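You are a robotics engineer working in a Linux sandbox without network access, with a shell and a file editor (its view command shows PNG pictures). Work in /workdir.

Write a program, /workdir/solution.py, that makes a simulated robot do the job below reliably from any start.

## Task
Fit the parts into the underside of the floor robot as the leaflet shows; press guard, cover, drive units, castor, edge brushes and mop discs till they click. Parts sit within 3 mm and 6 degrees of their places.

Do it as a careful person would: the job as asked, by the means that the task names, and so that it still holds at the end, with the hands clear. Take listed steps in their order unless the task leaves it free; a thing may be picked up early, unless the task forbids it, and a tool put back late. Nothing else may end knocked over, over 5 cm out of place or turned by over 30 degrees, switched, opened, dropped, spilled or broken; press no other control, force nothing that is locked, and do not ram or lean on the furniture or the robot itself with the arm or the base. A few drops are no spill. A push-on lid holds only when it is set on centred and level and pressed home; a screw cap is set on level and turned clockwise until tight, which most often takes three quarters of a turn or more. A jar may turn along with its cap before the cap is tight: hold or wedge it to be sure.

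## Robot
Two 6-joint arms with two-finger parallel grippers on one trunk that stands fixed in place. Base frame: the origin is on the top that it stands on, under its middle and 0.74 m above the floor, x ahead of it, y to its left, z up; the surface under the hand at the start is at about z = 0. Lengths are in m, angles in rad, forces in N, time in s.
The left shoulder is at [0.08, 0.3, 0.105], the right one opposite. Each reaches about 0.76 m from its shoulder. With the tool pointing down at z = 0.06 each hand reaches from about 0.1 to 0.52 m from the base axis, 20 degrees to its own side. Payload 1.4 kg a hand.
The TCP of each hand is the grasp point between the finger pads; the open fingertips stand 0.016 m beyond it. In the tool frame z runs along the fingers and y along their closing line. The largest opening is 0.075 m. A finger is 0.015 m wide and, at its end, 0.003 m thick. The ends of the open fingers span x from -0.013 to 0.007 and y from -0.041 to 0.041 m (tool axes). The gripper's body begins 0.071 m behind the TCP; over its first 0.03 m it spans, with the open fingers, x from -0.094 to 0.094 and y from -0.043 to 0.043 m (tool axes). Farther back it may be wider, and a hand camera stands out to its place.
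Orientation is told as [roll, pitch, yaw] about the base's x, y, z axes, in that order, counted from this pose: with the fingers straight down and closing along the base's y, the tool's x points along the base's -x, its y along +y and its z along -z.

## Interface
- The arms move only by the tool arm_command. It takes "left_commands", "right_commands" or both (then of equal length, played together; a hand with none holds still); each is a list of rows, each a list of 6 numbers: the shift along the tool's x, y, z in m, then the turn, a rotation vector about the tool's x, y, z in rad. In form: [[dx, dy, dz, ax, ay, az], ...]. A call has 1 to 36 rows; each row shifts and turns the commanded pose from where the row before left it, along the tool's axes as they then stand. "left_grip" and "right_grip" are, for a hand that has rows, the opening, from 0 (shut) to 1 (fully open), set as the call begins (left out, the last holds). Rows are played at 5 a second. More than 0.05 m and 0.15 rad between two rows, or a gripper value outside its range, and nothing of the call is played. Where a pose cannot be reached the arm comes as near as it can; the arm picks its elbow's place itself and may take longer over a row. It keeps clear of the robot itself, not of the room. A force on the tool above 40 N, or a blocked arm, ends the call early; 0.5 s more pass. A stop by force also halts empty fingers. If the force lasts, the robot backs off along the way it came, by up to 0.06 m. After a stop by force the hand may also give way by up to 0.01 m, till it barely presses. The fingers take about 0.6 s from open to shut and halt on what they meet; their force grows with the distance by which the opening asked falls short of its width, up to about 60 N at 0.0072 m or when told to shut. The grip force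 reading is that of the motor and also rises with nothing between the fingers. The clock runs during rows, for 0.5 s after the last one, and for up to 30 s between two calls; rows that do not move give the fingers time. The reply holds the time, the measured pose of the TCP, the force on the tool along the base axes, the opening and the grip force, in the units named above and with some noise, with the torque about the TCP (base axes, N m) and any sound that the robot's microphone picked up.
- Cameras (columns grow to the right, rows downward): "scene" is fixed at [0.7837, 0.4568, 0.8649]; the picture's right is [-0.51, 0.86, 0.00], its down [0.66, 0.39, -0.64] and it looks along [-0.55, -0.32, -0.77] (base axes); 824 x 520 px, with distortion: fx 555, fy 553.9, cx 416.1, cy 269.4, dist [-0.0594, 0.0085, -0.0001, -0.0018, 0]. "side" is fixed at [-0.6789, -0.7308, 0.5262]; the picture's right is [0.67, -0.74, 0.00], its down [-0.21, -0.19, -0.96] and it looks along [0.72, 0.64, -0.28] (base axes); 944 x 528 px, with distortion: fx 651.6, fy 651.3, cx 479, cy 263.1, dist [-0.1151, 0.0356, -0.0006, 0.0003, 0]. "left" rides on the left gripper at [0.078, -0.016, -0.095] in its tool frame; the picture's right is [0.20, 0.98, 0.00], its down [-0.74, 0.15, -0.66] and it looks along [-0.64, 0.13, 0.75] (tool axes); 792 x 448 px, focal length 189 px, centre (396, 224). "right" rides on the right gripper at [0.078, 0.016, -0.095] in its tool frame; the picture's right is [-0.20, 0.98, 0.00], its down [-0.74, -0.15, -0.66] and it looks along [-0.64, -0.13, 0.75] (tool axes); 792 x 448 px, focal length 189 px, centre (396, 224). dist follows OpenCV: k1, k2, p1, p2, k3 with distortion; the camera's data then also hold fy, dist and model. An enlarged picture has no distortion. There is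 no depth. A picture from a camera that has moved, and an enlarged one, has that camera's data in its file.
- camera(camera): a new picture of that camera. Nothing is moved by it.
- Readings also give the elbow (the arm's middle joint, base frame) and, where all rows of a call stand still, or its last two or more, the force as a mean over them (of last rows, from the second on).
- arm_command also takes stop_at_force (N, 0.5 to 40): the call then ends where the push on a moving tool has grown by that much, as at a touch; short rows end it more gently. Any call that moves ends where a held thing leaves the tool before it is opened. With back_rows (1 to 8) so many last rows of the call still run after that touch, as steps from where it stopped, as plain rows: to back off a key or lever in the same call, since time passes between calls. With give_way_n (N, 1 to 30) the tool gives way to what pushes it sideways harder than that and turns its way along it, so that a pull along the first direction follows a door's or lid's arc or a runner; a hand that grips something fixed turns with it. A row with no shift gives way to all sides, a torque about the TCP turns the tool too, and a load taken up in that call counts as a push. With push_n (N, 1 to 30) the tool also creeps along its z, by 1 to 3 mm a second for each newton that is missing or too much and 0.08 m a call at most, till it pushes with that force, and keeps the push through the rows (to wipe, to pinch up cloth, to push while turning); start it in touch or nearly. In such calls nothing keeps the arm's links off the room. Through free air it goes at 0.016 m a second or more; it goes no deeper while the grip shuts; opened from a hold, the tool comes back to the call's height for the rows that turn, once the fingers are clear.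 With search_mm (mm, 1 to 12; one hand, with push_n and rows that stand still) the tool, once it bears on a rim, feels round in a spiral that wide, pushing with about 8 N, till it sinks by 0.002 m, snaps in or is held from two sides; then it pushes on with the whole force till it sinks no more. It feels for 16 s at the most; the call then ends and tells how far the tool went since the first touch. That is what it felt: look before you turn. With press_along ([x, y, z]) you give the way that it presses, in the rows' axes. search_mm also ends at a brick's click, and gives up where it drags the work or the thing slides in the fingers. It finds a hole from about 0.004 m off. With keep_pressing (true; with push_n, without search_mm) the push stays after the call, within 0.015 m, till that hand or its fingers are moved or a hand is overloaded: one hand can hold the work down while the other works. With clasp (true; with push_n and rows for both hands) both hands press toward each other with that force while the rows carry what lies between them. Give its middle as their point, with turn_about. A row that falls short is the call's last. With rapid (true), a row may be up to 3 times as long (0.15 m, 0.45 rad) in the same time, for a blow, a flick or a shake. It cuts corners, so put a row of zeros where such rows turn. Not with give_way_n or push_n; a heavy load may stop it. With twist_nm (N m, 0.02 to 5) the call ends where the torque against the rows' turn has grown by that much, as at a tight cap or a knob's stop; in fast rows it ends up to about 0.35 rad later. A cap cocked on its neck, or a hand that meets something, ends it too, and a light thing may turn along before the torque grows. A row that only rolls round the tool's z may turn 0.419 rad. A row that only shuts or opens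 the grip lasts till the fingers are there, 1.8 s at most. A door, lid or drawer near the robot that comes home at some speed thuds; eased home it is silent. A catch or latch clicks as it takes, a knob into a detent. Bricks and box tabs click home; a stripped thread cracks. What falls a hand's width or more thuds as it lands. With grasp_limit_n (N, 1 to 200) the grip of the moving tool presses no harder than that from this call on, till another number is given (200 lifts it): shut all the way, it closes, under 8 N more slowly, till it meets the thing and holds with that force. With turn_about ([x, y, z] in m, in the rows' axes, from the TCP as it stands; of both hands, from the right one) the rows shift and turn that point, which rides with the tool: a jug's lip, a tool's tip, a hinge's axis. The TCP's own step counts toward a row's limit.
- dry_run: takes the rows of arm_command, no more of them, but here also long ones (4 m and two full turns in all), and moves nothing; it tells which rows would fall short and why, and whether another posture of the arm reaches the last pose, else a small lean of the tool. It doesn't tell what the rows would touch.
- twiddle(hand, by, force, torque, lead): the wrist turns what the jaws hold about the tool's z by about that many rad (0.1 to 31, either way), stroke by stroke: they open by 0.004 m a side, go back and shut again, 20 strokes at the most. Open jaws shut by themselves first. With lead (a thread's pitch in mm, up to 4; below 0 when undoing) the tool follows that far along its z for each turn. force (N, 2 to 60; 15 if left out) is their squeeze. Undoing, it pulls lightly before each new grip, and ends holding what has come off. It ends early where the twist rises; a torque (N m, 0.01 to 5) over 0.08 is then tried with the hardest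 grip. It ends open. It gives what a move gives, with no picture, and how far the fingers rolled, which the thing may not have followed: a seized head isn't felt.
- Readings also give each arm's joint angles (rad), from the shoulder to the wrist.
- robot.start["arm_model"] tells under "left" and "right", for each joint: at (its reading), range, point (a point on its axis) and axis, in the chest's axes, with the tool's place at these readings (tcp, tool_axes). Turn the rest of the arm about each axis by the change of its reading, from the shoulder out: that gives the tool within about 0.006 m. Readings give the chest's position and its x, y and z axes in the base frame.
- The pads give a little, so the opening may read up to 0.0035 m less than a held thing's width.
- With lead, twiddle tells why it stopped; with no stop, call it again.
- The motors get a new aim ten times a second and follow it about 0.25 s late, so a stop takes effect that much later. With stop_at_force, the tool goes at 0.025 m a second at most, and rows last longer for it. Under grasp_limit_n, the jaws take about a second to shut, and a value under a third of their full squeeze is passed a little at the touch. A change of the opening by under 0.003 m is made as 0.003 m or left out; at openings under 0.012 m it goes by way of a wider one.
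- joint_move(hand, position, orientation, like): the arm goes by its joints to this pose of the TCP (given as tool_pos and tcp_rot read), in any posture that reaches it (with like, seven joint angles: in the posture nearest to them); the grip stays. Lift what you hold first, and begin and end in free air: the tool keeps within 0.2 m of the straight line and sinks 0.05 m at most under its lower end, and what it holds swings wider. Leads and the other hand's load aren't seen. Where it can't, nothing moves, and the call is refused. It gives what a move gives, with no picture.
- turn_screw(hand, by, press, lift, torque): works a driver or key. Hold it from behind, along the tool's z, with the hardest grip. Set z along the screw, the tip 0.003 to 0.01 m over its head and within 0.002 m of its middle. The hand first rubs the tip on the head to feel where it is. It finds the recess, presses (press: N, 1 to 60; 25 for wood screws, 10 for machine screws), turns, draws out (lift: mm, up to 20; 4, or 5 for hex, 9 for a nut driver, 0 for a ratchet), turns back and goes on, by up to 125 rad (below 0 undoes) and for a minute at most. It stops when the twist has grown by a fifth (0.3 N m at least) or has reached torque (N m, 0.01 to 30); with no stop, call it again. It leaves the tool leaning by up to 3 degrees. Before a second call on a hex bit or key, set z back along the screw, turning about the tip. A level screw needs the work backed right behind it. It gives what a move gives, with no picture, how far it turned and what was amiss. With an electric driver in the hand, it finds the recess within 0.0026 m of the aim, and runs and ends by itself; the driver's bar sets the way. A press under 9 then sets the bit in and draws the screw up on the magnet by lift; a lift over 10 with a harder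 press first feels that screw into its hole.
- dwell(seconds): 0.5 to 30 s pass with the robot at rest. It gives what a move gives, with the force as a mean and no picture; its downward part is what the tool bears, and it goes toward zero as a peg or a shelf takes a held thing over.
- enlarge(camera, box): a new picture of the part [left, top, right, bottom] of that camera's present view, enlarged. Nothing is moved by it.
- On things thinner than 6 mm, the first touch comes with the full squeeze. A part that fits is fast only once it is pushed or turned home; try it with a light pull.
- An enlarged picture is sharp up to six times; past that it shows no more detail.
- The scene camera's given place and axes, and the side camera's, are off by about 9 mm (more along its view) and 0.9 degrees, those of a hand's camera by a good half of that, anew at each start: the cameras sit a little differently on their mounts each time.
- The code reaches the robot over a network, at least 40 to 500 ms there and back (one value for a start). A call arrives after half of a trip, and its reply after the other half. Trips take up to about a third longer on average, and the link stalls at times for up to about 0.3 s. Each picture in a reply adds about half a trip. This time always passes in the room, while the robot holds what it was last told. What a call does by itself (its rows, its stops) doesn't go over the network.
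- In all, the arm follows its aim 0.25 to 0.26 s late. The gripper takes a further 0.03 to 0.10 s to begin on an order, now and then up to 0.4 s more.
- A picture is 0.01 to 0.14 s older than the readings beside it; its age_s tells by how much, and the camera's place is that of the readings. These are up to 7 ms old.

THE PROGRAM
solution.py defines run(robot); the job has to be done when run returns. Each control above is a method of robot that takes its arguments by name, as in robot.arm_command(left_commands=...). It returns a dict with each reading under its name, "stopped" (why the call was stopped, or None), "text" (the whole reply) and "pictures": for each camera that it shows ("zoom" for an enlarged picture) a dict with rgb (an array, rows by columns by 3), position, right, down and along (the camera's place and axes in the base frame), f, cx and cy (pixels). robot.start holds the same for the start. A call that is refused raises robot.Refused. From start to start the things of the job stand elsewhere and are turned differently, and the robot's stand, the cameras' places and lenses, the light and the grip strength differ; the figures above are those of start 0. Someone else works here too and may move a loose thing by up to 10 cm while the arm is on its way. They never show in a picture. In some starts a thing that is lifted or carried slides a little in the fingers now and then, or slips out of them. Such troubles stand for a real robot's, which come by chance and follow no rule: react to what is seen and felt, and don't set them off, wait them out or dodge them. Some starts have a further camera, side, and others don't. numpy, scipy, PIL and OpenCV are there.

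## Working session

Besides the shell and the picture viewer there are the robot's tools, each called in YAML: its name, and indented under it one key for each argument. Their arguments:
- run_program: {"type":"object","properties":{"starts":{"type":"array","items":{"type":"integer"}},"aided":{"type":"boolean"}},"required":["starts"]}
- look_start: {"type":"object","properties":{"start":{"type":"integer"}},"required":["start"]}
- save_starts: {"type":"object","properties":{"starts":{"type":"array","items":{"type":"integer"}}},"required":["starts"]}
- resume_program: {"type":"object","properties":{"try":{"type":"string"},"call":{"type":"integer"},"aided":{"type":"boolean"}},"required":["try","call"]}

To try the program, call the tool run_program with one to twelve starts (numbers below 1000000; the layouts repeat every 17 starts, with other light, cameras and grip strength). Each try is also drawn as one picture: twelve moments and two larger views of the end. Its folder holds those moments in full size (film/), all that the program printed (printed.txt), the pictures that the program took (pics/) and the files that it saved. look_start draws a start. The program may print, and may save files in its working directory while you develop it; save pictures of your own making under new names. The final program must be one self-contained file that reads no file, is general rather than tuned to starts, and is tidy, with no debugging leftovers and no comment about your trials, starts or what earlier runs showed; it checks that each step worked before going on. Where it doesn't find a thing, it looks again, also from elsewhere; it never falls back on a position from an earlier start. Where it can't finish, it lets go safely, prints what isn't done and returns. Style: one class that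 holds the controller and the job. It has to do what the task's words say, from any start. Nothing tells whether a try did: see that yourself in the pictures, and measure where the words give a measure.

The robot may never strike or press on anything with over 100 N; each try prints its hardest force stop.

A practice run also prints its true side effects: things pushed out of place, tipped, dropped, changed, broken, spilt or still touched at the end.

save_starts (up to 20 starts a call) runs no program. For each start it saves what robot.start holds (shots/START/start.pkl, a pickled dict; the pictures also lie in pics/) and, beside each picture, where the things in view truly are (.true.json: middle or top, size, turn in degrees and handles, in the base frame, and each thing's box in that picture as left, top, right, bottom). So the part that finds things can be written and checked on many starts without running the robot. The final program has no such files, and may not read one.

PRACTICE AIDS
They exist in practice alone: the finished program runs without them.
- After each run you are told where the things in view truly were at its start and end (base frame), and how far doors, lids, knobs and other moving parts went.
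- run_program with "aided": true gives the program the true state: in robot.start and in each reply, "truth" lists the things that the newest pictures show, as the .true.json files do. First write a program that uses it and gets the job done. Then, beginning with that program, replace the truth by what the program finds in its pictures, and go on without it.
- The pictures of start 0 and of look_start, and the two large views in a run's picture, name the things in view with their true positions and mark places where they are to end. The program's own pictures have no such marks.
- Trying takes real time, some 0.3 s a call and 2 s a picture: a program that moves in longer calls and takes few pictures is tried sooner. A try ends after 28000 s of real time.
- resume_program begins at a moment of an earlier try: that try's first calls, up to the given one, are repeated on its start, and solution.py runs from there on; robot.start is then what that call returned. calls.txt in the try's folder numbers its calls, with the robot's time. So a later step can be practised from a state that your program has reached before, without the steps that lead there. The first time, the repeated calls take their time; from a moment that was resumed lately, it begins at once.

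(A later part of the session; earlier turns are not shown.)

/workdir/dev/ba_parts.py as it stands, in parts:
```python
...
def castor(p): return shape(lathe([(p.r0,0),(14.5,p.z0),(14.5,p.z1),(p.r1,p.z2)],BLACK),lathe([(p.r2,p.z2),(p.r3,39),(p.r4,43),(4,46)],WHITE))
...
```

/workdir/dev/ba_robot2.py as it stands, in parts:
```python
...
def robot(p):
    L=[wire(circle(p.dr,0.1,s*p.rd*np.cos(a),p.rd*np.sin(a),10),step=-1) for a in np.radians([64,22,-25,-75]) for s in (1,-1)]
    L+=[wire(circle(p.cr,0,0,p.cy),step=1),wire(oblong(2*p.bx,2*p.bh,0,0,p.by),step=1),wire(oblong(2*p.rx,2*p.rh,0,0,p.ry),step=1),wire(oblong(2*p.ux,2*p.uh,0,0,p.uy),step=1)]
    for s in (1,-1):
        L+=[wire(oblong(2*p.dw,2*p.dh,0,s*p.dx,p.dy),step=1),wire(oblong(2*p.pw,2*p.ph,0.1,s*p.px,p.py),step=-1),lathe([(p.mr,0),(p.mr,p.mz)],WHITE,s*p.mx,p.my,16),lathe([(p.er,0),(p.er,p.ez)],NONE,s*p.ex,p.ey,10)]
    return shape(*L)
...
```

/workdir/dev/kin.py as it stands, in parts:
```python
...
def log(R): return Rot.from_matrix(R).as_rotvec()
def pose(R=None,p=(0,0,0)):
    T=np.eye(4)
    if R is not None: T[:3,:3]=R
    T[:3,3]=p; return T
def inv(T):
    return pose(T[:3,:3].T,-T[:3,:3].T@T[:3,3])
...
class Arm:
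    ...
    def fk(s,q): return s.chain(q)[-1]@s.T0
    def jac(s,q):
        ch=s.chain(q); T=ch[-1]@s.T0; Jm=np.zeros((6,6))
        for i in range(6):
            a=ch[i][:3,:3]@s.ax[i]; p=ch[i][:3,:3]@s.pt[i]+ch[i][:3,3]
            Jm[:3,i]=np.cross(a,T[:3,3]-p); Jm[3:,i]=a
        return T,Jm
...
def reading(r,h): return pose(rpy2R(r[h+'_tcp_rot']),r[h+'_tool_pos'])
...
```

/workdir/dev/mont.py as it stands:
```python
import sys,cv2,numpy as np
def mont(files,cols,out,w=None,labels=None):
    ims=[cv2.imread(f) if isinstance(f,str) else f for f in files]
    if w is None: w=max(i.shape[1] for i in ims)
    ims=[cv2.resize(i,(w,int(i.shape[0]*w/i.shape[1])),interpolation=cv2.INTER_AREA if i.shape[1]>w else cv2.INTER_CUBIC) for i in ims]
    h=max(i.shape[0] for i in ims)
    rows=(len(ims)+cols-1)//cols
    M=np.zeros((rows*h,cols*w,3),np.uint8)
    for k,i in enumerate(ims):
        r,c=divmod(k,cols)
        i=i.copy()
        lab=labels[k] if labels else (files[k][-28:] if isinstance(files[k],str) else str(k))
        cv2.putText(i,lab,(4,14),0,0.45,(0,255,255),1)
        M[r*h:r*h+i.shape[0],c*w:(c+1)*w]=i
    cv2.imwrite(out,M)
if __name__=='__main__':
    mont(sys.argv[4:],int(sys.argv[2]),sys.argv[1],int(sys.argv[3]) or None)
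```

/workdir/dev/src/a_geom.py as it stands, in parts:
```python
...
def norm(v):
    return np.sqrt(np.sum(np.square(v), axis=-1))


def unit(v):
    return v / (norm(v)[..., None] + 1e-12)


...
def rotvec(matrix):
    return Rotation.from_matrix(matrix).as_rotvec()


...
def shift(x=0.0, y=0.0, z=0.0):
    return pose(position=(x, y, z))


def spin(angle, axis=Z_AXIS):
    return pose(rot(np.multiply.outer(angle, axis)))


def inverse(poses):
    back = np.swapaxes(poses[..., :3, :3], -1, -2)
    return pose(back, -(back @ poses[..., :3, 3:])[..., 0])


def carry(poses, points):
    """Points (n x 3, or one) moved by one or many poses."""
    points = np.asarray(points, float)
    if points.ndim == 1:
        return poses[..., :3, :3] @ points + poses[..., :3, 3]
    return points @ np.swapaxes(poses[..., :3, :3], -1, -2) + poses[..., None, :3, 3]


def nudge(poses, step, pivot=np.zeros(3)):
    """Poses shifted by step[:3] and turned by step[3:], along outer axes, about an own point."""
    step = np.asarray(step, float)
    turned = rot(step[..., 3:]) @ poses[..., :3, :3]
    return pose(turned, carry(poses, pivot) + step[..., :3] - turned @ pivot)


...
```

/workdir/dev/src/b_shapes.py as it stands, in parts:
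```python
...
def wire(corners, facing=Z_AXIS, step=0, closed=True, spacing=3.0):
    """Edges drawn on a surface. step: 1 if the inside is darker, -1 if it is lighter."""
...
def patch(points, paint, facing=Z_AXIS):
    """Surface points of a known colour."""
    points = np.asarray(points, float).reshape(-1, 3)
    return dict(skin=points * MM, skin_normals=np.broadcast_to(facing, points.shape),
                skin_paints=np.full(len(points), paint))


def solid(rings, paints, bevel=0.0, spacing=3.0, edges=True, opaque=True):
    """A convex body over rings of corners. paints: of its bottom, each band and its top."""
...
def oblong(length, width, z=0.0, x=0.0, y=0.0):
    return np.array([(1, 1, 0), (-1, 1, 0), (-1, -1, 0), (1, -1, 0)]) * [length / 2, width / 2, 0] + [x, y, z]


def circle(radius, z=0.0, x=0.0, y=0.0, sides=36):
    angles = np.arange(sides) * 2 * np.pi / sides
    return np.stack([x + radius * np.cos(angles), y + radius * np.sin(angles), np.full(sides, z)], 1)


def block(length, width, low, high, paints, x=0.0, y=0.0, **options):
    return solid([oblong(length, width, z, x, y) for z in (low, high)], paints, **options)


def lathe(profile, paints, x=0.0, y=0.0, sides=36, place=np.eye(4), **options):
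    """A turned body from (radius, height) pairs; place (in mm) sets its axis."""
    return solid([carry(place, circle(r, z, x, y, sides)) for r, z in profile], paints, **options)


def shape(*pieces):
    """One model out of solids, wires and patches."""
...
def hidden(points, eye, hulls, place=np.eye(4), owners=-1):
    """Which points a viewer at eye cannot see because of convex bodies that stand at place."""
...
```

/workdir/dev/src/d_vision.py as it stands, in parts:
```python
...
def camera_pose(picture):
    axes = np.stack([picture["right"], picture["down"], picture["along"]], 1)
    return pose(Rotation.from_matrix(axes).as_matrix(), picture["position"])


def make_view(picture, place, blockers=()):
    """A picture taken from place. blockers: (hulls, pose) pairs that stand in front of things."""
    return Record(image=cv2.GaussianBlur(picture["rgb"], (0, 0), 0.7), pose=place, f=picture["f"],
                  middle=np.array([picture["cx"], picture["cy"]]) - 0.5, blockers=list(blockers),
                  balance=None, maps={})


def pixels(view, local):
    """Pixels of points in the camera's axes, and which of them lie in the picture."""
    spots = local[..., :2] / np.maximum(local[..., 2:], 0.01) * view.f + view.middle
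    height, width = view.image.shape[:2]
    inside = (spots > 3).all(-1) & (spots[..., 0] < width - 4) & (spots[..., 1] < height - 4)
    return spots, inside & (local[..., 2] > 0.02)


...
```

View /workdir/tmp/m1.png

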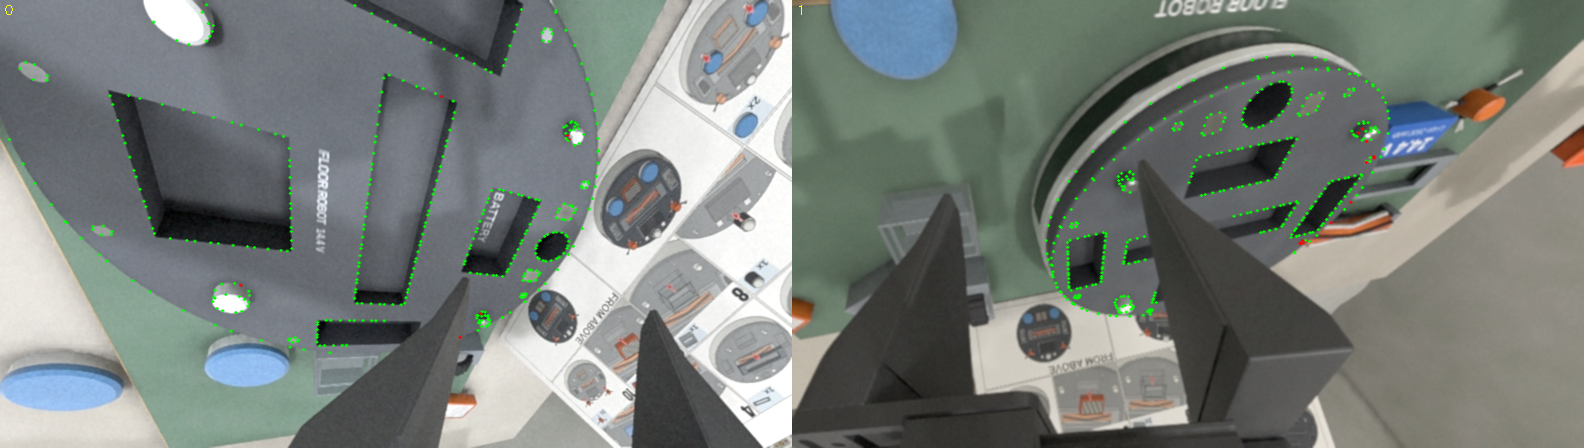

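```bash
cd /workdir/dev; cat > src/c_models.py <<'E'


# ---------------------------------------------------------------- the things of the job

ALONG_X = spin(np.pi / 2, Y_AXIS)
DECK_HEIGHT, BOARD_HEIGHT = 73 * MM, 12 * MM
POCKETS = {"battery": [(71.65, 37.7, 0, 68)], "roller": [(148.7, 33.75, 0, -2)],
           "dust box": [(66.9, 52.95, 0, -80)], "drive unit": [(29.65, 71.6, x, -4) for x in (108, -108)]}


def deck_shape():
    """The floor robot's underside; x runs along the roller bay and y toward the castor."""
    pieces = [wire(oblong(length, width, 0, x, y), step=1)
              for pockets in POCKETS.values() for length, width, x, y in pockets]
    pieces.append(wire(circle(14.78, 0, 0, 116), step=1))
    for side in (1, -1):
        pieces += [wire(circle(2.9, 0.1, side * 127 * np.cos(a), 127 * np.sin(a), 10), step=-1)
                   for a in np.radians([64, 22, -25, -75])]
        pieces += [wire(oblong(12.15, 14.1, 0.1, side * 32, 111), step=-1),
                   lathe([(7.6, 0), (7.6, 9.7)], [NONE, WHITE, WHITE], side * 69, -82, 16),
                   lathe([(5.0, 0), (5.0, 9.4)], NONE, side * 84, 83, 10)]
    return shape(*pieces, lathe([(136.4, -18.8), (136.4, -1.05), (135.7, -0.05)],
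                                [WHITE, NONE, NONE, NONE], sides=96, spacing=9),
                 patch([circle(r, sides=24) for r in (45, 90, 115, 130)], SLATE),
                 patch(circle(152, -61, sides=48), GREEN))


def board_shape():
    return shape(wire(oblong(774, 314, 12), spacing=8),
                 patch([oblong(x, y, 12) for x in (400, 560, 750) for y in (60, 180, 295)], GREEN))


def leaflet_shape():
    """The leaning sheet; its foot runs along x and it leans toward y."""
    lean = spin(np.radians(66), X_AXIS)
    return shape(solid([carry(lean, oblong(420, 290, z, y=145)) for z in (-2, 0)], WHITE, spacing=10))


def roller_shape():
    pieces = [block(11.7, 33, 0, 22, GREY, x=x, bevel=1.0, spacing=2.0) for x in (68.15, -68.15)]
    pieces.append(lathe([(11.8, -62), (11.8, 62)], [NONE, ORANGE, NONE], sides=16,
                        place=shift(z=15.5) @ ALONG_X, edges=False))
    for number, half in product(range(-2, 3), (-1, 1)):
        stations = np.sort(half * np.linspace(0, 59.5, 4))
        angles = np.radians(51 + 60 * number - 35 * np.abs(stations) / 59.5)
        rings = [carry(shift(z=15.5) @ spin(-a, X_AXIS) @ ALONG_X, oblong(3.4, 3.4, x, x=-13.6))
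                 for x, a in zip(stations, angles)]
        pieces.append(solid(rings, BLACK if number % 2 else WHITE, spacing=10, opaque=False))
    return shape(*pieces)


def frame_shape(outer, inner, height, paint, bevel, inside=NONE):
    """A body whose top is a rim around an opening."""
    body = block(*outer, 0, height, [NONE, paint, NONE], bevel=bevel)
    rim = wire(oblong(*np.add(outer, inner) / 2, height), spacing=10)["points"] / MM
    middle = [oblong(*np.multiply(inner, share), height - 1) for share in (0.25, 0.5, 0.75)]
    return shape(body, wire(oblong(*inner, height)), patch(rim, paint),
                 *([patch(middle, inside)] if inside else []))


def drive_shape():
    axle = shift(z=30) @ ALONG_X
    hubs = [piece for side in (1, -1) for piece in (
        wire(carry(axle, circle(15, side * 9.1)), side * X_AXIS),
        patch([(side * 9.1, y, 38) for y in (-8, -3, 3, 8)], WHITE, side * X_AXIS),
        patch([(side * 9.1, 19 * np.sin(a), 30 + 19 * np.cos(a)) for a in np.linspace(-1.1, 1.1, 7)],
              BLACK, side * X_AXIS))]
    return shape(block(29, 71, 0, 34.3, GREY, bevel=1.0), *hubs,
                 lathe([(22.5, -9), (22.5, 9)], [NONE, BLACK, NONE], place=axle, edges=False))


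def castor_shape():
    return shape(lathe([(13.3, 0), (14.5, 1.2), (14.5, 33), (13.4, 34.1)], BLACK),
                 lathe([(11.6, 34.1), (11, 39), (8.8, 43), (4, 46)], WHITE))


def brush_shape():
    return shape(lathe([(11.9, 0), (11.9, 19.9), (9.9, 22)], ORANGE, spacing=2.0))


def mop_shape():
    return shape(lathe([(28.5, 0), (28.5, 11), (28.5, 18), (25.6, 21)], [WHITE, WHITE, SKY, SKY, SKY]))


def hand_shape(opening):
    """What the hand's own camera sees of the fingers and their rail, a little oversize."""
    def section(side, z, back, thickness):
        return oblong(6.5 - back, thickness + 2.5, z, (6.5 + back) / 2, side * (opening / MM + thickness) / 2)

    stations = [(-100, -75, 27), (-48, -64, 27), (-12, -30, 8.5), (17.5, -5, 2.5)]
    return shape(block(100, 130, -110, -60, BLACK, x=-44), *(
        solid([section(side, *station) for station in part], BLACK, edges=False)
        for side in (1, -1) for part in (stations[:3], stations[2:])))
E
cat > src/e_arm.py <<'E'


# ---------------------------------------------------------------- arms

JOINT_LIMITS = np.array([[-2.583, -1.535, 0.035, -1.535, 0.035, -2.059],
                         [3.019, 2.059, 3.054, 1.535, 3.106, 2.059]])
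WRIST = np.array([-0.044, 0.0, -0.1663])
UPPER_ARM, FOREARM, KINK = 0.264, np.hypot(0.245, 0.06), np.arctan2(0.06, 0.245)
ERROR_SIGMAS = np.r_[0.04, 0.02, 0.02, 0.04, 0.04, 0.04,    # joint zeros
                     0.03, 0.03, 0.012,                     # place of the shoulder
                     [0.004] * 3, [0.007] * 3,              # camera mount
                     [0.008] * 3]                           # sag of the three pitch joints


def links(side, q):
    """Poses of the six links and of the tool, for one or many sets of joint angles."""
    offsets = [(0.06, 0.3 * side, 0), (0.02, 0, 0.105), (0, 0, UPPER_ARM), (-0.06, 0, 0.245), (0, 0, 0.074), (0, 0, 0)]
    axes = [-side * Z_AXIS, Y_AXIS, Y_AXIS, Y_AXIS, -side * X_AXIS, Y_AXIS]
    frames, frame = [], np.eye(4)
    for angle, offset, axis in zip(np.moveaxis(q, -1, 0), offsets, axes):
        frame = frame @ shift(*offset) @ spin(angle, axis)
        frames.append(frame)
    return frames + [frame @ spin(side * np.pi / 2, X_AXIS) @ shift(*-WRIST)]


def joint_angles(side, tools):
    """Elbow-up joint angles for tool poses, and how far they are from any limit (rad)."""
    x, y, z = np.moveaxis(carry(tools, WRIST) - [0.06, 0.3 * side, 0.105], -1, 0)
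    heading = np.arctan2(y, x)
    local = spin(-heading)[..., :3, :3] @ tools[..., :3, :3]
    yaw = np.arccos(np.clip(-side * local[..., 1, 2], -1, 1))
    pitch = np.arctan2(local[..., 0, 2], local[..., 2, 2]) % (2 * np.pi)
    normal = np.stack([np.cos(pitch), 0 * pitch, -np.sin(pitch)], -1)
    roll = np.arctan2(side * np.sum(normal * local[..., 1], -1), np.sum(normal * local[..., 0], -1))
    out, up = np.hypot(x, y) - 0.02 - 0.074 * np.sin(pitch), z - 0.074 * np.cos(pitch)
    stretch = (out ** 2 + up ** 2 - UPPER_ARM ** 2 - FOREARM ** 2) / (2 * UPPER_ARM * FOREARM)
    bend = np.arccos(np.clip(stretch, -1, 1))
    shoulder = np.arctan2(out, up) - np.arctan2(FOREARM * np.sin(bend), UPPER_ARM + FOREARM * np.cos(bend))
    q = np.stack([-side * heading, shoulder, bend + KINK, pitch - shoulder - bend - KINK, yaw, roll], -1)
    slack = np.minimum(q - JOINT_LIMITS[0], JOINT_LIMITS[1] - q).min(-1)
    return q, np.minimum(slack, np.minimum((bend - 0.35) / 3, np.sin(yaw) - 0.3))


def bending(q, errors):
    """How far the true joint angles are from the read ones."""
    fore = q[..., 1] + q[..., 2] - KINK
    levers = np.stack([np.sin(q[..., 1]), np.sin(fore), np.sin(fore + KINK + q[..., 3])], -1)
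    torques = np.cumsum(levers[..., ::-1] * [0.3, 0.5, 0.7], -1)[..., ::-1]
    return errors[:6] + np.insert(torques * errors[15:], [0, 3, 3], 0.0, axis=-1)


def true_links(arm, q, errors=None):
    errors = arm.errors if errors is None else errors
    return [shift(*errors[6:9]) @ frame for frame in links(arm.side, q + bending(q, errors))]


def true_tool(arm, q):
    return true_links(arm, q)[-1]


def mount(arm, errors=None):
    """The camera's pose in the tool's axes."""
    errors = arm.errors if errors is None else errors
    return nudge(arm.given_mount, errors[9:15])


def true_camera(arm, q, errors=None):
    return true_links(arm, q, errors)[-1] @ mount(arm, errors)


def solve(arm, tools):
    """The joint readings at which the tool truly has these poses, and their slack."""
    bent, slack = joint_angles(arm.side, shift(*-arm.errors[6:9]) @ tools)
    q = bent - bending(bent - bending(bent, arm.errors), arm.errors)
    return q, np.minimum(slack, np.minimum(q - JOINT_LIMITS[0], JOINT_LIMITS[1] - q).min(-1))


def jacobian(side, q):
    frames = links(side, q + np.vstack([np.zeros(6), 1e-6 * np.eye(6)]))[-1]
    return gap(frames[0], frames[1:]).T / 1e-6


def camera_jacobian(arm, q, point):
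    """How a point that is fixed to the camera moves and turns with the arm's errors."""
    camera = true_camera(arm, q)
    pivot = carry(inverse(camera), point)
    return np.stack([gap(camera, true_camera(arm, q, arm.errors + step), pivot) / 1e-6
                     for step in 1e-6 * np.eye(len(arm.errors))], 1)


def calibrate(arm):
    """Fits the arm's errors to the camera poses that its pictures gave."""
    readings = np.array([s.q for s in arm.sightings])
    cameras = np.array([s.camera for s in arm.sightings])
    weights = np.array([s.weight for s in arm.sightings])

    def misfit(errors):
        steps = (weights @ gap(cameras, true_camera(arm, readings, errors))[..., None])[..., 0]
        return np.r_[(steps / (1 + (norm(steps)[:, None] / 4) ** 2) ** 0.25).ravel(), errors / ERROR_SIGMAS]

    best = least_squares(misfit, arm.errors, x_scale=ERROR_SIGMAS)
    arm.errors, arm.covariance = best.x, np.linalg.inv(best.jac.T @ best.jac)


def rows_through(start, poses):
    """Rows for arm_command that lead from start through the poses."""
    steps = inverse(np.concatenate([[start], poses[:-1]])) @ poses
    return np.c_[steps[:, :3, 3], rotvec(steps[:, :3, :3])]


# ---------------------------------------------------------------- room for the arms

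def bulk(length, width, low, high, x=0.0, y=0.0, rounded=0.0):
    """An obstacle (in mm): a box whose upright edges may be rounded."""
    return Record(pose=shift(x * MM, y * MM, (low + high) / 2 * MM), rounded=rounded * MM,
                  half=np.array([length, width, high - low]) * MM / 2)


def drum(radius, low, high, x=0.0, y=0.0):
    return bulk(2 * radius, 2 * radius, low, high, x, y, radius)


def placed(bulks, place):
    return [Record(pose=place @ b.pose, half=b.half, rounded=b.rounded) for b in bulks]


def distance(points, body):
    local = np.abs((points - body.pose[:3, 3]) @ body.pose[:3, :3]) - body.half
    flat = local[:, :2] + body.rounded
    outside = np.c_[norm(np.maximum(flat, 0)) + np.minimum(flat.max(1), 0) - body.rounded, local[:, 2]]
    return norm(np.maximum(outside, 0)) + np.minimum(outside.max(1), 0)


def clearances(centres, radii, bulks, enough=0.03):
    """For each ball, the gap to the table or the nearest obstacle, up to what is enough."""
    points, radii = centres.reshape(-1, 3), np.broadcast_to(radii, centres.shape[:-1]).ravel()
    gaps = np.minimum(points[:, 2] - radii, enough)
    x, y, z = np.ascontiguousarray(points.T)
    reach = radii + enough
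    for body in bulks:
        middle, size = body.pose[:3, 3], np.abs(body.pose[:3, :3]) @ body.half
        near = np.flatnonzero(z - reach < middle[2] + size[2])
        for along, axis in ((y, 1), (x, 0)):
            near = near[np.abs(along[near] - middle[axis]) < size[axis] + reach[near]]
        gaps[near] = np.minimum(gaps[near], distance(points[near], body) - radii[near])
    return gaps.reshape(centres.shape[:-1])


def finger_balls():
    """Balls (x, y, z, radius) that fill a finger whose inner face is y = 0."""
    balls = []
    for z, count in ((14.5, 3), (10, 3), (4, 3), (-3, 3), (-11, 4), (-21, 4), (-33, 4), (-47, 4), (-58, 4)):
        radius = np.interp(z, [-50, -12, 16], [12.5, 4, 1.4])
        back = np.interp(z, [-60, -38, -10, 12, 16], [-88, -50, -26, -7, -5.5])
        balls += [(x, radius, z, radius) for x in np.linspace(back + radius, 5.5 - radius, count)]
    return np.array(balls) * MM


FINGER_BALLS = finger_balls()
PALM_BALLS = MM * np.array(
    [(x, y, -93, 22) for x in (-72, -44, -16) for y in (-21, 21)]
    + [(x, y, -77, 6) for x in (-88, 0) for y in (-40, 0, 40)]
    + [(-44, 0, -128, 35), (-44, 0, -166, 38), (15, 0, -135, 12), (45, 0, -122, 14)])
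LINK_BALLS = {1: [(0, 0, z, 42) for z in (120, 190, 264)], 2: [(-60, 0, z, 38) for z in (40, 110, 180, 245)],
              3: [(-40, 0, 74, 45)]}


def arm_balls(arm, q, opening, load=()):
    """Centres and radii of balls that fill the arm; the fingers come first, then the load."""
    frames = true_links(arm, q)
    finger = FINGER_BALLS + [0, opening / 2, 0, 0]
    hand = np.vstack([finger, finger * [1, -1, 1, 1], np.reshape(load, (-1, 4)), PALM_BALLS,
                      np.r_[arm.given_mount[:3, 3] + [3 * MM, 0, -5 * MM], 19 * MM]])
    groups = [(frames[-1], hand)] + [(frames[k], np.array(balls) * MM) for k, balls in LINK_BALLS.items()]
    return (np.concatenate([carry(frame, balls[:, :3]) for frame, balls in groups], -2),
            np.concatenate([balls[:, 3] for _, balls in groups]))
E
cat > t.py <<'E'
from lib import *
import kin
np.set_printoptions(precision=4)
for s in (0,5,9,1003):
  st=pickle.load(open(f'../shots/{s}/start.pkl','rb'))
  for h,side in (('left',1),('right',-1)):
    A=kin.Arm(st,h); rng=np.random.default_rng(0); Q=A.q0+rng.normal(0,.3,(50,6))
    T=links(side,Q)[-1]; T2=np.array([A.fk(q) for q in Q]); q,sl=joint_angles(side,T)
    r=kin.reading(st,h)
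    print(s,h,np.abs(gap(T,T2)).max(0),np.abs(q-Q)[sl>0].max(),(sl>0).sum(),joint_angles(side,r)[0]-np.array(st[h+'_joint angles'])[kin.J])
print(st['left_joint angles'],st['left_tool_pos'],st['left_tcp_rot'],st['left_wrist_force'],st['left_torque'],{k:v for k,v in st['pictures']['left'].items() if k!='rgb'})
for f in (deck_shape,roller_shape,drive_shape,castor_shape,brush_shape,mop_shape,board_shape,leaflet_shape): m=f(); print(f.__name__,len(m.points),len(m.skin),len(m.hulls))
E
python3 t.py
```

```text
0 left [0.0001 0.0001 0.0001 0.0001 0.0001 0.0001] 1.4432899320127035e-15 35 [ 0.0008 -0.     -0.0007  0.0001 -0.0004  0.0008]
0 right [0.0001 0.0001 0.0001 0.0002 0.0002 0.0002] 1.5543122344752192e-15 34 [-0.0006 -0.0006  0.0009 -0.0009 -0.0005  0.0014]
5 left [0.0001 0.0001 0.0001 0.0001 0.0001 0.    ] 1.9984014443252818e-15 36 [ 0.0004  0.0016 -0.0023  0.001  -0.0003  0.0014]
5 right [0.0001 0.0001 0.0001 0.0001 0.0001 0.0001] 1.7763568394002505e-15 34 [ 0.0004  0.0001 -0.0009  0.0011 -0.0004  0.0004]
9 left [0.0001 0.0001 0.0001 0.0001 0.0001 0.0001] 3.6637359812630166e-15 37 [-0.0005 -0.0004 -0.0005 -0.0004  0.      0.0015]
9 right [0.0001 0.0001 0.0001 0.0001 0.0001 0.0001] 2.4424906541753444e-15 34 [-0.0009 -0.0008  0.0016 -0.0004 -0.0005  0.0011]
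1003 left [0.     0.     0.     0.0001 0.0001 0.0001] 1.5543122344752192e-15 35 [ 0.0012 -0.0004  0.0014 -0.0006 -0.0004 -0.0018]
1003 right [0.0001 0.0001 0.0001 0.0001 0.0001 0.    ] 2.886579864025407e-15 34 [-0.0014 -0.0003 -0.0003 -0.     -0.0005  0.0006]
[0.01, 0.436, 0.0, 1.34, 1.377, 1.555, 0.016] [0.3966, 0.2929, 0.1132] [-0.016, 0.012, 0.003] [-0.7, -0.1, -0.3] [0.0, -0.03, -0.01] {'position': array([0.3201, 0.2794, 0.2095]), 'right': array([-0.2075,  0.9781, -0.0119]), 'down': array([0.7463, 0.166 , 0.6446]), 'along': array([ 0.6325,  0.1248, -0.7644]), 'f': 189.1, 'cx': 396.0, 'cy': 224.0, 'age_s': 0.131}
deck_shape 1400 304 5
roller_shape 664 2336 3
drive_shape 252 250 2
castor_shape 972 288 2
brush_shape 504 108 1
mop_shape 504 180 1
board_shape 272 36 0
leaflet_shape 288 128 1
```

```bash
cd /workdir; cat > solution.py <<'E'
import sys; sys.path.insert(0,'/workdir/dev')
from lib import *
import kin
def run(robot):
    rng=np.random.default_rng(1); log=[]
    for h,side in (('left',1),('right',-1)):
        T=pose(TOOL_DOWN,[0.3,0.38*side,0.16])
        r=robot.joint_move(hand=h,position=list(T[:3,3]),orientation=[0,0,0]); aim=joint_angles(side,T)[0]; q0=aim.copy()
        def go(new,n=1,hold=0):
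            nonlocal aim,r
            P=links(side,aim+np.outer(np.arange(1,n+1)/n,new-aim))[-1]
            rows=np.r_[rows_through(links(side,aim)[-1],P),np.zeros((hold,6))]
            r=robot.arm_command(**{h+'_commands':rows.tolist()}); aim=new.copy()
            q=joint_angles(side,kin.reading(r,h))[0]
            log.append(dict(h=h,side=side,aim=aim.copy(),q=q,F=r[h+'_wrist_force'],M=r[h+'_torque'],Fm=r.get(h+'_mean force'),t=r['t'],stop=r['stopped'])); return q
        for k in range(25):
            q=go(q0+rng.normal(0,1,6)*[.06,.02,.02,.03,.06,.1]*(1 if k%2 else .15),3)
        # fine moves
        for k in range(8):
            goal=q+rng.normal(0,.004,6); band=np.array([7,15,19,10,8.5,8.5])*1e-3
            for it in range(5):
                miss=goal-q; way=np.sign(miss); lead=aim-q
                q=go(np.where(np.abs(miss)>3e-4,goal+way*np.maximum(lead*way,band),q+0.7*lead)); log[-1]['goal']=goal
            q=go(q); log[-1]['goal']=goal
            q=go(aim,1,8); log[-1]['goal']=goal
    print(r['text'])
    pickle.dump(log,open('log.pkl','wb'))
E
```

```text
(no output)
```

run_program:
  starts: [2]

```text
start 2: the program ran to its end; ended at 171 s after 164 calls; force stops 0; side effects: none; picture: runs/008_start2/film.png
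truly, at the start (base frame, m): floor robot middle [0.342, -0.017, 0.049], turned 95.0 degrees; brush roller middle [0.45, 0.24, 0.028], turned -90.0 degrees; battery pack middle [0.3, 0.185, 0.028], turned -90.0 degrees; dust box middle [0.33, -0.24, 0.029], turned -90.0 degrees; filter cassette middle [0.428, -0.411, 0.022], turned -55.0 degrees; roller guard middle [0.375, 0.24, 0.019], turned -90.0 degrees; battery cover middle [0.03, 0.135, 0.006], turned -140.0 degrees; drive unit middle [0.435, -0.22, 0.039], turned -90.0 degrees; edge brush middle [0.287, 0.27, 0.023], turned -4.0 degrees; mop disc middle [0.182, -0.225, 0.023], turned -99.0 degrees; drive unit middle [0.414, -0.292, 0.026], turned 30.0 degrees; edge brush middle [0.195, 0.346, 0.023], turned 104.0 degrees; mop disc middle [0.213, -0.342, 0.023], turned -123.0 degrees; ball castor middle [0.326, -0.503, 0.014], turned 74.0 degrees; floor robot board middle [0.335, -0.03, 0.006], turned -90.0 degrees; floor robot leaflet middle [0.605, -0.03, 0.133], turned -90.0 degrees
truly, at the end (base frame, m): floor robot middle [0.342, -0.017, 0.049], turned 95.0 degrees; brush roller middle [0.45, 0.24, 0.028], turned -90.0 degrees; battery pack middle [0.3, 0.185, 0.028], turned -90.0 degrees; dust box middle [0.33, -0.24, 0.029], turned -90.0 degrees; filter cassette middle [0.428, -0.411, 0.022], turned -55.0 degrees; roller guard middle [0.375, 0.24, 0.019], turned -90.0 degrees; battery cover middle [0.03, 0.135, 0.006], turned -140.0 degrees; drive unit middle [0.435, -0.22, 0.039], turned -90.0 degrees; edge brush middle [0.287, 0.27, 0.023], turned -4.0 degrees; mop disc middle [0.182, -0.225, 0.023], turned -99.0 degrees; drive unit middle [0.414, -0.292, 0.026], turned 30.0 degrees; edge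 brush middle [0.195, 0.346, 0.023], turned 104.0 degrees; mop disc middle [0.213, -0.342, 0.023], turned -123.0 degrees; ball castor middle [0.326, -0.503, 0.014], turned 74.0 degrees; grey goods tray middle [0.082, -0.33, -0.099], turned -90.0 degrees; floor robot board middle [0.335, -0.03, 0.006], turned -90.0 degrees
t: 170.6
left_tool_pos: [0.3002, 0.3805, 0.1703]
left_tcp_rot: [0.005, -0.018, 0.007]
left_wrist_force: [0.5, 0.8, 0.9]
left_mean force: [-0.03, 0.04, 0.0]
left_torque: [0.01, -0.03, -0.01]
left_opening: 0.075
left_grasp_force: 0.0
left_joint angles: [-0.278, 0.086, 0.0, 1.553, 1.484, 1.571, -0.269]
left_elbow: [0.1009, 0.312, 0.368]
right_tool_pos: [0.3026, -0.3823, 0.1528]
right_tcp_rot: [0.003, 0.016, -0.019]
right_wrist_force: [0.5, 0.6, 0.1]
right_mean force: [0.12, 0.12, 0.07]
right_torque: [0.0, -0.01, 0.0]
right_opening: 0.075
right_grasp_force: 0.0
right_joint angles: [-0.283, 0.119, 0.0, 1.592, 1.447, 1.571, -0.264]
right_elbow: [0.1089, -0.314, 0.367]
right joints allow a turn about the tool's z of: [2.443, -1.745]
chest position: [-0.0, -0.0001, 0.105]
chest axes: [[1.0, 0.0, 0.0], [0.0, 1.0, 0.0], [0.0, 0.0, 1.0]]
```

```bash
cd /workdir/dev; cat > t.py <<'E'
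from lib import *
np.set_printoptions(precision=1)
L=pickle.load(open('../runs/008_start2/log.pkl','rb'))
for h in ('left','right'):
    D=[l for l in L if l['h']==h]; side=D[0]['side']
    lead=np.array([l['aim']-l['q'] for l in D]); tau=np.array([jacobian(side,l['q']).T@np.r_[l['F'],l['M']] for l in D])
    for j in range(6):
        k=np.polyfit(lead[:,j],tau[:,j],1); print(h,j,'K',round(k[0],1),'off',round(k[1],3),'res mrad',round(np.std(tau[:,j]-np.polyval(k,lead[:,j]))/abs(k[0])*1e3,2))
    dq=np.diff([l['q'] for l in D],axis=0)
    for j in range(6): print(j,'+',lead[1:25][dq[:24,j]>.002,j]*1e3,'-',lead[1:25][dq[:24,j]<-.002,j]*1e3)
    for l in D[25:25+7*3]: print((l['goal']-l['q'])*1e3,(l['aim']-l['q'])*1e3,np.array(l['F']))
E
python3 t.py
```

```text
left 0 K -8.8 off 0.008 res mrad 14.94
left 1 K 4.2 off 0.068 res mrad 36.51
left 2 K -24.4 off 0.067 res mrad 9.22
left 3 K 8.9 off 0.043 res mrad 26.94
left 4 K -1.3 off -0.016 res mrad 76.25
left 5 K -1.2 off 0.003 res mrad 29.27
0 + [ 1.6  8.7  9.5  4.2 10.7  2.   3.9  7.   8.8  6.   7.9  5.6  6. ] - [-10.5  -6.9  -0.3  -7.4  -6.3  -3.3  -5.3   0.5  -5.8]
1 + [11.7 10.3] - [ -2.7   4.  -23.2]
2 + [12.8  5.4 15.  20.  21.3] - [  0.3 -24.8 -18.7]
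3 + [14.9 12.6 -1.1 14.7] - [-18.9 -12.6 -11.1  -7.9 -13.8 -13.8]
4 + [22.5 21.1 21.9 23.6 15.6 19.4 19.1  9.4] - [-19.6 -16.7 -18.2 -22.7 -20.6 -16.8 -16.7 -15.6 -16.5   5.2]
5 + [13.4 19.  21.5 15.3  9.2 24.1 29.9 28.9 18.3 19.5] - [-22.2 -19.6 -12.9 -16.1  -5.  -10.5 -23.7 -19.2 -25.  -20.7 -14.7  -2.3 -12. ]
[-2.9 -2.2 -2.3 -1.4  1.8  3.3] [  4.1 -17.2 -21.3 -15.2  -6.7  11.8] [-0.3  0.2 -0.8]
[ 2.3  2.6 -2.1  4.7 -0.3 -3.5] [ -4.7 -14.6 -23.5 -10.5   8.2   8.3] [-0.4  0.7 -0.5]
[-3.7  0.1  4.6 -0.1  1.6 -2.5] [  3.3  15.1 -18.9   9.9  -6.9 -11. ] [-1.8  0.4 -1.3]
[ 2.2 -0.4  0.3 -2.1 -0.3 -1.6] [ -4.8  10.   19.3   5.    8.2 -12.6] [0.7 0.3 0.9]
[-2.7  1.9 -5.   1.  -0.3 -1.5] [  4.3 -13.1  14.3  -9.    5.8 -14.1] [1.7 0.  1.3]
[-2.2  1.2 -4.8  0.3  0.4 -1. ] [ 0.5 -0.7  0.2 -0.7  0.7  0.5] [ 0.3 -0.8 -0.3]
[-2.2  1.2 -4.8  0.3  0.4 -1. ] [ 0.5 -0.7  0.2 -0.7  0.7  0.5] [-0.5 -0.1  0. ]
[-0.3 -1.4 -2.6 -0.3  1.5 -1.6] [ -7.3  13.6 -21.6  -0.7  10.  -10.1] [-1.1 -1.1 -1.4]
[-0.9 -0.2  5.1 -0.4 -0.2 -2.2] [ -8.2 -15.2 -16.5  -0.6   9.8 -12.2] [-0.4 -2.2 -1.2]
[-0.8  0.3 -0.8  1.6  0.9 -1. ] [ -9.  -10.1  18.2  -8.4   8.  -13.3] [0.7 0.3 0.9]
[-0.6  1.2 -4.3  0.8  2.1  1.2] [ -9.6  16.2 -23.3  10.8  10.6 -12.1] [-1.2 -0.8 -1.3]
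[ 1.7 -0.1  2.9 -1.7  0.9 -0.6] [ -7.9  16.1 -20.4   9.1  11.5   7.9] [-2.2 -0.4 -1.5]
[ 0.8  0.3  2.8 -0.6  3.4  0.5] [-0.9  0.4 -0.1  1.1  2.5  1.1] [-0.1 -0.2 -0.2]
[ 0.8  0.3  2.8 -0.6  3.4  0.5] [-0.9  0.4 -0.1  1.1  2.5  1.1] [ 0.5 -0.1  0.2]
[-1.6 -0.7 -0.6 -1.   5.5 -1.3] [-8.6 14.3 18.4  9.  14.   7.2] [ 0.7 -0.6  1. ]
[-1.5  1.5 -0.6  2.1  1.7  0.9] [-10.1 -13.5 -19.6  -7.9  15.7  -7.6] [-0.4 -0.9 -1.9]
[-0.6 -0.2  0.9 -0.5 -3.2 -0.2] [-10.7  14.8 -18.7   9.5  12.5   8.3] [-1.9 -0.9 -2.5]
[ 0.6 -0.4  0.3  1.4  0.2 -1. ] [-10.1  10.1  19.3  -8.6  -8.3   5. ] [1.4 0.3 0.5]
[-3.4  1.9 -2.9 -1.3  1.3  1.9] [  3.6 -13.1  16.5   8.7  -4.7  -6.6] [0.8 0.3 0.1]
[-1.8  0.8 -2.  -2.9  0.8  1.5] [ 1.6 -1.1  0.9 -1.7 -0.5 -0.4] [-0.5  0.6 -1.5]
[-1.6  0.3 -1.  -3.4  0.8  1.8] [ 1.8 -1.7  1.9 -2.1 -0.5 -0.2] [-1.3 -1.3 -0.9]
right 0 K -9.1 off -0.037 res mrad 14.19
right 1 K -0.8 off 0.024 res mrad 238.51
right 2 K -20.4 off -0.024 res mrad 12.51
right 3 K -3.4 off 0.041 res mrad 71.28
right 4 K -2.1 off 0.016 res mrad 41.39
right 5 K -1.6 off -0.004 res mrad 17.95
0 + [5.5 3.2 6.1 5.7 7.1 2.6 9.1 3.9 2.7 8.4 4.3] - [-10.   -8.8  -4.7  -4.1   0.8 -10.   -8.   -5.9  -7.1  -4.7]
1 + [ 8.9  8.9 12.6  7.7 16.9] - [ -3.6 -17.3  -4.9]
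2 + [ 7.4 11.9  6.5  8.1 -5.7  8.1] - [  2.9  -1.9 -19.    4.2 -21.5]
3 + [19.2 14.3 14.3 14.7 18.   3.3  6.5] - [-22.7 -16.1 -13.7 -22.1   0.8  -4.4 -14.9   5.8]
4 + [14.9 -4.3  6.  19.7 15.1 16.8 17.4 -3.  16.9 15.8 17.6] - [-17.   -8.8 -20.  -16.7 -20.1 -18.9  -8.4 -13.8 -21.9 -19. ]
5 + [ 17.9  32.4 -17.5  22.8  15.7  16.6  14.4  22.7  19.7  25.   20.6] - [-20.   -4.5 -23.1 -31.   -4.7 -18.6 -24.2 -15.4 -21.4 -20.8]
[ 2.9  2.7 -2.6 -1.2 -4.3  5.8] [ -4.1  17.7   3.1 -11.2  13.3  14.3] [0.3 0.2 0.7]
[-2.  -2.4  2.  -0.6 -1.2  1.8] [  5.   15.4 -17.  -11.8  -9.7  16.1] [-1.9  0.2 -1.2]
[ 2.3 -0.  -4.3  0.6 -2.  -5.9] [ -4.7 -15.   14.7 -11.2 -11.6  10.3] [ 1.5 -0.6  1.1]
[-2.8 -0.6 -2.5 -3.1 -0.5 -3.9] [  4.2 -11.1 -21.5   6.9 -12.2 -12.4] [-0.2  0.1 -1.2]
[ 3.4 -0.8  1.4  0.2  0.3  0.2] [ -3.6 -15.8 -20.1  -9.8 -11.9 -12.2] [ 0.5  0.1 -0.6]
[ 3.4 -0.9 -0.  -0.2 -0.2  0.3] [ 0.1 -0.1 -1.4 -0.4 -0.5  0.1] [1.1 0.3 0.3]
[ 3.5 -0.6 -0.4 -0.2 -0.2  0.4] [ 0.2  0.2 -1.8 -0.4 -0.5  0.2] [-0.1 -0.1  0.1]
[ -1.4  -0.4 -11.5  -2.2   0.1  -1.9] [  5.6 -15.4   7.5 -12.2   8.6 -10.4] [ 0.9 -0.7  1.3]
[ 3.4 -0.8 -1.8 -0.1  0.1 -2. ] [ -3.6 -16.2 -20.8 -12.3   6.  -12.4] [-1.2 -0.1 -1.9]
[-2.6  0.1 -1.3  0.7 -0.4 -1.1] [  4.4 -16.1 -22.1  -7.9   3.8 -13.5] [-1.   0.6 -0.9]
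[ 2.7  0.3 -0.7 -2.6  1.1 -0.8] [ -4.3 -11.1 -22.8   7.4  -7.4 -14.3] [ 0.7 -0.3 -0.8]
[-3.  -0.3 -0.  -0.2 -0.3  2.6] [  4.   -8.4 -22.8 -10.2   8.2 -11.7] [ 0.1  0.2 -0.5]
[-3.4  1.2 -2.9  1.2 -0.4  0.2] [-0.4  1.5 -2.9  1.4 -0.  -2.4] [ 1.4 -1.8  0.6]
[-4.  -0.5 -1.4 -0.6 -0.9 -0.4] [-1.  -0.1 -1.4 -0.4 -0.5 -3. ] [-0.3 -0.5 -0.6]
[-1.9  3.4 -2.7 -0.4  2.1  5.2] [  5.1  18.4 -21.7  -0.5   1.6  13.7] [-1.6 -0.1 -1.5]
[ 2.9 -1.5  3.4  0.2 -0.5  4. ] [ -4.1  16.9 -18.3  -9.8   8.   17.6] [-2.6  0.5 -1.3]
[-3.1  1.4 -6.8  1.4  3.  -1. ] [  3.9 -13.6  12.2  -5.7  -5.5  16.6] [ 0.9 -0.4  0.4]
[ 4.3  0.1  1.7 -2.1  0.9  0.4] [ -2.7  15.1 -17.3   7.9   9.4  -8.1] [-1.3  0.2 -1.1]
[-3.1  1.1 -9.7  2.3  0.3 -1.1] [ 3.9 11.6  9.3 -7.7  9.7  7.4] [-0.7 -1.   1. ]
[ -1.3   0.7 -10.8   1.3   1.7  -1.2] [ 1.9 -0.4 -1.1 -0.9  1.4 -0.1] [-0.5 -0.2  0.8]
[ -0.7   0.4 -10.1   0.9   1.7  -0.6] [ 2.5 -0.7 -0.4 -1.4  1.4  0.5] [0.5 1.1 1. ]
```

```bash
cd /workdir/dev
cat > t.py <<'E'
from lib import *
from ba_parts import D
from collections import defaultdict
M=dict(roller=roller_shape(),battery=shape(block(71,37,0,32,NAVY)),guard=frame_shape((164,48),(122,33),13,GREY,.4),cover=shape(block(80,46,0,12,SLATE)),brush=brush_shape(),dust=frame_shape((66,52),(61,47),34,CLEAR,.3,CLEAR),filt=frame_shape((59,45),(52,38),19,ORANGE,1,WHITE),drive=drive_shape(),mop=mop_shape(),castor=castor_shape())
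names='NONE ORANGE NAVY SKY GREY SLATE BLACK WHITE GREEN BEIGE CLEAR'.split()
def feat(c):
    l=np.log(c+8.); return np.stack([l[...,0]-l[...,1],l[...,2]-l[...,1],l.mean(-1)],-1)
G={}
for h in ('left','right'):
    f=np.concatenate([feat(d['pic']['rgb'][::8,::8]).reshape(-1,3) for d in D if d['h']==h]); g=f[(f[:,0]<-.13)&(f[:,1]<-.03)]; G[h]=np.median(g,0); print(h,G[h],np.percentile(g-G[h],[5,25,75,95],axis=0).T.ravel())
S=defaultdict(list)
for k,m in M.items():
    for i,T,q in pickle.load(open(f'../tmp/fit_{k}.pkl','rb')):
        if q<.7: continue
        v=make_view(D[i]['zoom'],camera_pose(D[i]['zoom'])); eye=carry(inverse(T),v.pose[:3,3])
        ok=(np.sum(unit(eye-m.skin)*m.skin_normals,1)>.25)&~hidden(m.skin,eye,m.hulls); u,ins=pixels(v,carry(inverse(v.pose)@T,m.skin)); ok&=ins
        c=v.image[u[ok,1].round().astype(int),u[ok,0].round().astype(int)]; up=(m.skin_normals[ok]@T[:3,:3].T)[:,2]>.7
        for p,x,w in zip(m.skin_paints[ok],feat(c)-G[D[i]['h']],up): S[k,names[p],bool(w)].append(x)
for k,x in S.items(): print(k,len(x),*np.percentile(x,[15,50,85],axis=0).T)
import ba_robot2
for s in range(0,20,2):
    st=pickle.load(open(f'../shots/{s}/start.pkl','rb')); o=[]
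    for c in ('scene','left','right'):
        f=feat(cv2.GaussianBlur(st['pictures'][c]['rgb'],(0,0),1)[::4,::4]).reshape(-1,3); g=f[(f[:,0]<-.13)&(f[:,1]<-.03)]; o.append(np.median(g,0))
    print(s,*o)
E
python3 t.py
```

```text
left [-0.21 -0.12  4.35] [-0.04 -0.02  0.02  0.04 -0.04 -0.01  0.01  0.04 -0.68 -0.22  0.13  0.23]
right [-0.22 -0.16  4.3 ] [-0.02 -0.01  0.01  0.04 -0.02 -0.01  0.01  0.04 -0.45 -0.14  0.09  0.18]
('roller', 'GREY', False) 123 [0.08 0.11 0.21] [0.09 0.15 0.17] [-0.76 -0.39 -0.16]
('roller', 'GREY', True) 747 [0.16 0.17 0.23] [0.15 0.18 0.2 ] [0.02 0.22 0.36]
('roller', 'ORANGE', False) 30 [0.21 0.79 0.91] [-0.6  -0.24  0.13] [-0.55 -0.32  0.29]
('roller', 'ORANGE', True) 44 [0.19 0.81 0.86] [-0.36 -0.22  0.17] [-0.56 -0.06  0.54]
('roller', 'WHITE', True) 1020 [0.19 0.2  0.21] [0.1  0.12 0.13] [0.16 0.45 0.72]
('roller', 'BLACK', False) 758 [0.14 0.19 0.27] [0.09 0.16 0.19] [-1.07 -0.74 -0.37]
('roller', 'BLACK', True) 1072 [0.17 0.21 0.58] [0.01 0.15 0.18] [-0.83 -0.56 -0.27]
('roller', 'WHITE', False) 684 [0.13 0.2  0.35] [0.01 0.11 0.13] [-0.83  0.07  0.46]
('battery', 'NAVY', True) 384 [-0.65 -0.52  0.11] [0.33 0.84 0.88] [-0.24  0.    0.67]
('battery', 'NAVY', False) 48 [-0.57 -0.45 -0.33] [0.55 0.69 0.77] [-0.84 -0.76 -0.59]
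('guard', 'GREY', True) 216 [0.15 0.16 0.17] [0.18 0.19 0.2 ] [0.15 0.25 0.46]
('guard', 'GREY', False) 28 [0.06 0.1  0.12] [0.12 0.15 0.17] [-0.58 -0.34 -0.22]
('cover', 'SLATE', False) 60 [0.06 0.21 0.24] [0.05 0.08 0.12] [-0.68 -0.52 -0.41]
('cover', 'SLATE', True) 383 [0.16 0.18 0.19] [0.17 0.18 0.2 ] [-0.4  -0.25  0.11]
('brush', 'ORANGE', False) 94 [0.7  0.82 0.88] [-0.62 -0.49 -0.35] [-0.73 -0.49 -0.28]
('brush', 'ORANGE', True) 396 [0.78 0.91 0.94] [-0.7  -0.49 -0.21] [0.   0.19 0.47]
('dust', 'CLEAR', False) 32 [0.05 0.09 0.11] [0.08 0.11 0.21] [-0.19 -0.14 -0.03]
('dust', 'CLEAR', True) 93 [0.12 0.13 0.14] [0.16 0.17 0.18] [0.09 0.14 0.18]
('filt', 'ORANGE', True) 116 [0.85 0.92 0.94] [-0.66 -0.54 -0.29] [-0.05  0.06  0.2 ]
('filt', 'ORANGE', False) 48 [0.69 0.87 0.92] [-0.73 -0.54 -0.33] [-0.71 -0.47 -0.32]
('drive', 'GREY', False) 244 [0.07 0.09 0.11] [0.09 0.11 0.14] [-0.55 -0.43 -0.33]
('drive', 'GREY', True) 166 [0.15 0.16 0.18] [0.18 0.2  0.2 ] [-0.28  0.29  0.45]
('drive', 'WHITE', False) 8 [0.17 0.19 0.2 ] [0.11 0.11 0.11] [-0.02  0.08  0.14]
('drive', 'BLACK', False) 24 [0.17 0.19 0.22] [0.1  0.16 0.16] [-1.47 -1.35 -0.96]
('drive', 'BLACK', True) 73 [0.18 0.19 0.2 ] [0.16 0.16 0.18] [-0.95 -0.65 -0.51]
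('drive', 'WHITE', True) 16 [0.19 0.19 0.19] [0.14 0.14 0.15] [0.7  0.87 0.9 ]
('mop', 'WHITE', False) 86 [0.15 0.21 0.22] [0.07 0.08 0.1 ] [-0.07  0.13  0.32]
('mop', 'SKY', False) 224 [-0.2 -0.1 -0. ] [0.33 0.41 0.46] [-0.28  0.03  0.25]
('mop', 'SKY', True) 458 [-0.2  -0.18 -0.11] [0.43 0.46 0.48] [0.15 0.32 0.42]
('castor', 'BLACK', False) 24 [0.09 0.14 0.19] [0.09 0.12 0.16] [-1.04 -0.78 -0.55]
('castor', 'BLACK', True) 46 [0.16 0.18 0.19] [0.13 0.18 0.19] [-0.78 -0.54 -0.09]
('castor', 'WHITE', True) 73 [0.19 0.19 0.2 ] [0.12 0.14 0.14] [0.55 0.7  0.83]
('castor', 'WHITE', False) 87 [0.17 0.19 0.2 ] [0.09 0.11 0.13] [0.27 0.54 0.69]
0 [-0.25 -0.13  4.33] [-0.21 -0.12  4.33] [-0.22 -0.15  4.35]
2 [-0.18 -0.17  4.18] [-0.19 -0.17  3.95] [-0.19 -0.18  4.26]
4 [-0.15 -0.2   4.29] [-0.18 -0.21  3.99] [-0.15 -0.19  4.38]
6 [-0.19 -0.17  4.63] [-0.23 -0.12  4.25] [-0.16 -0.2   4.56]
8 [-0.15 -0.2   4.21] [-0.15 -0.2   4.32] [-0.14 -0.21  4.27]
10 [-0.23 -0.13  4.26] [-0.16 -0.18  4.12] [-0.19 -0.15  4.25]
12 [-0.2  -0.17  4.3 ] [-0.24 -0.14  4.26] [-0.19 -0.17  4.4 ]
14 [-0.17 -0.17  4.23] [-0.18 -0.15  4.31] [-0.18 -0.16  4.37]
16 [-0.24 -0.09  4.45] [-0.24 -0.11  4.45] [-0.23 -0.12  4.45]
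18 [-0.19 -0.19  4.3 ] [-0.22 -0.18  4.21] [-0.18 -0.23  4.35]
```

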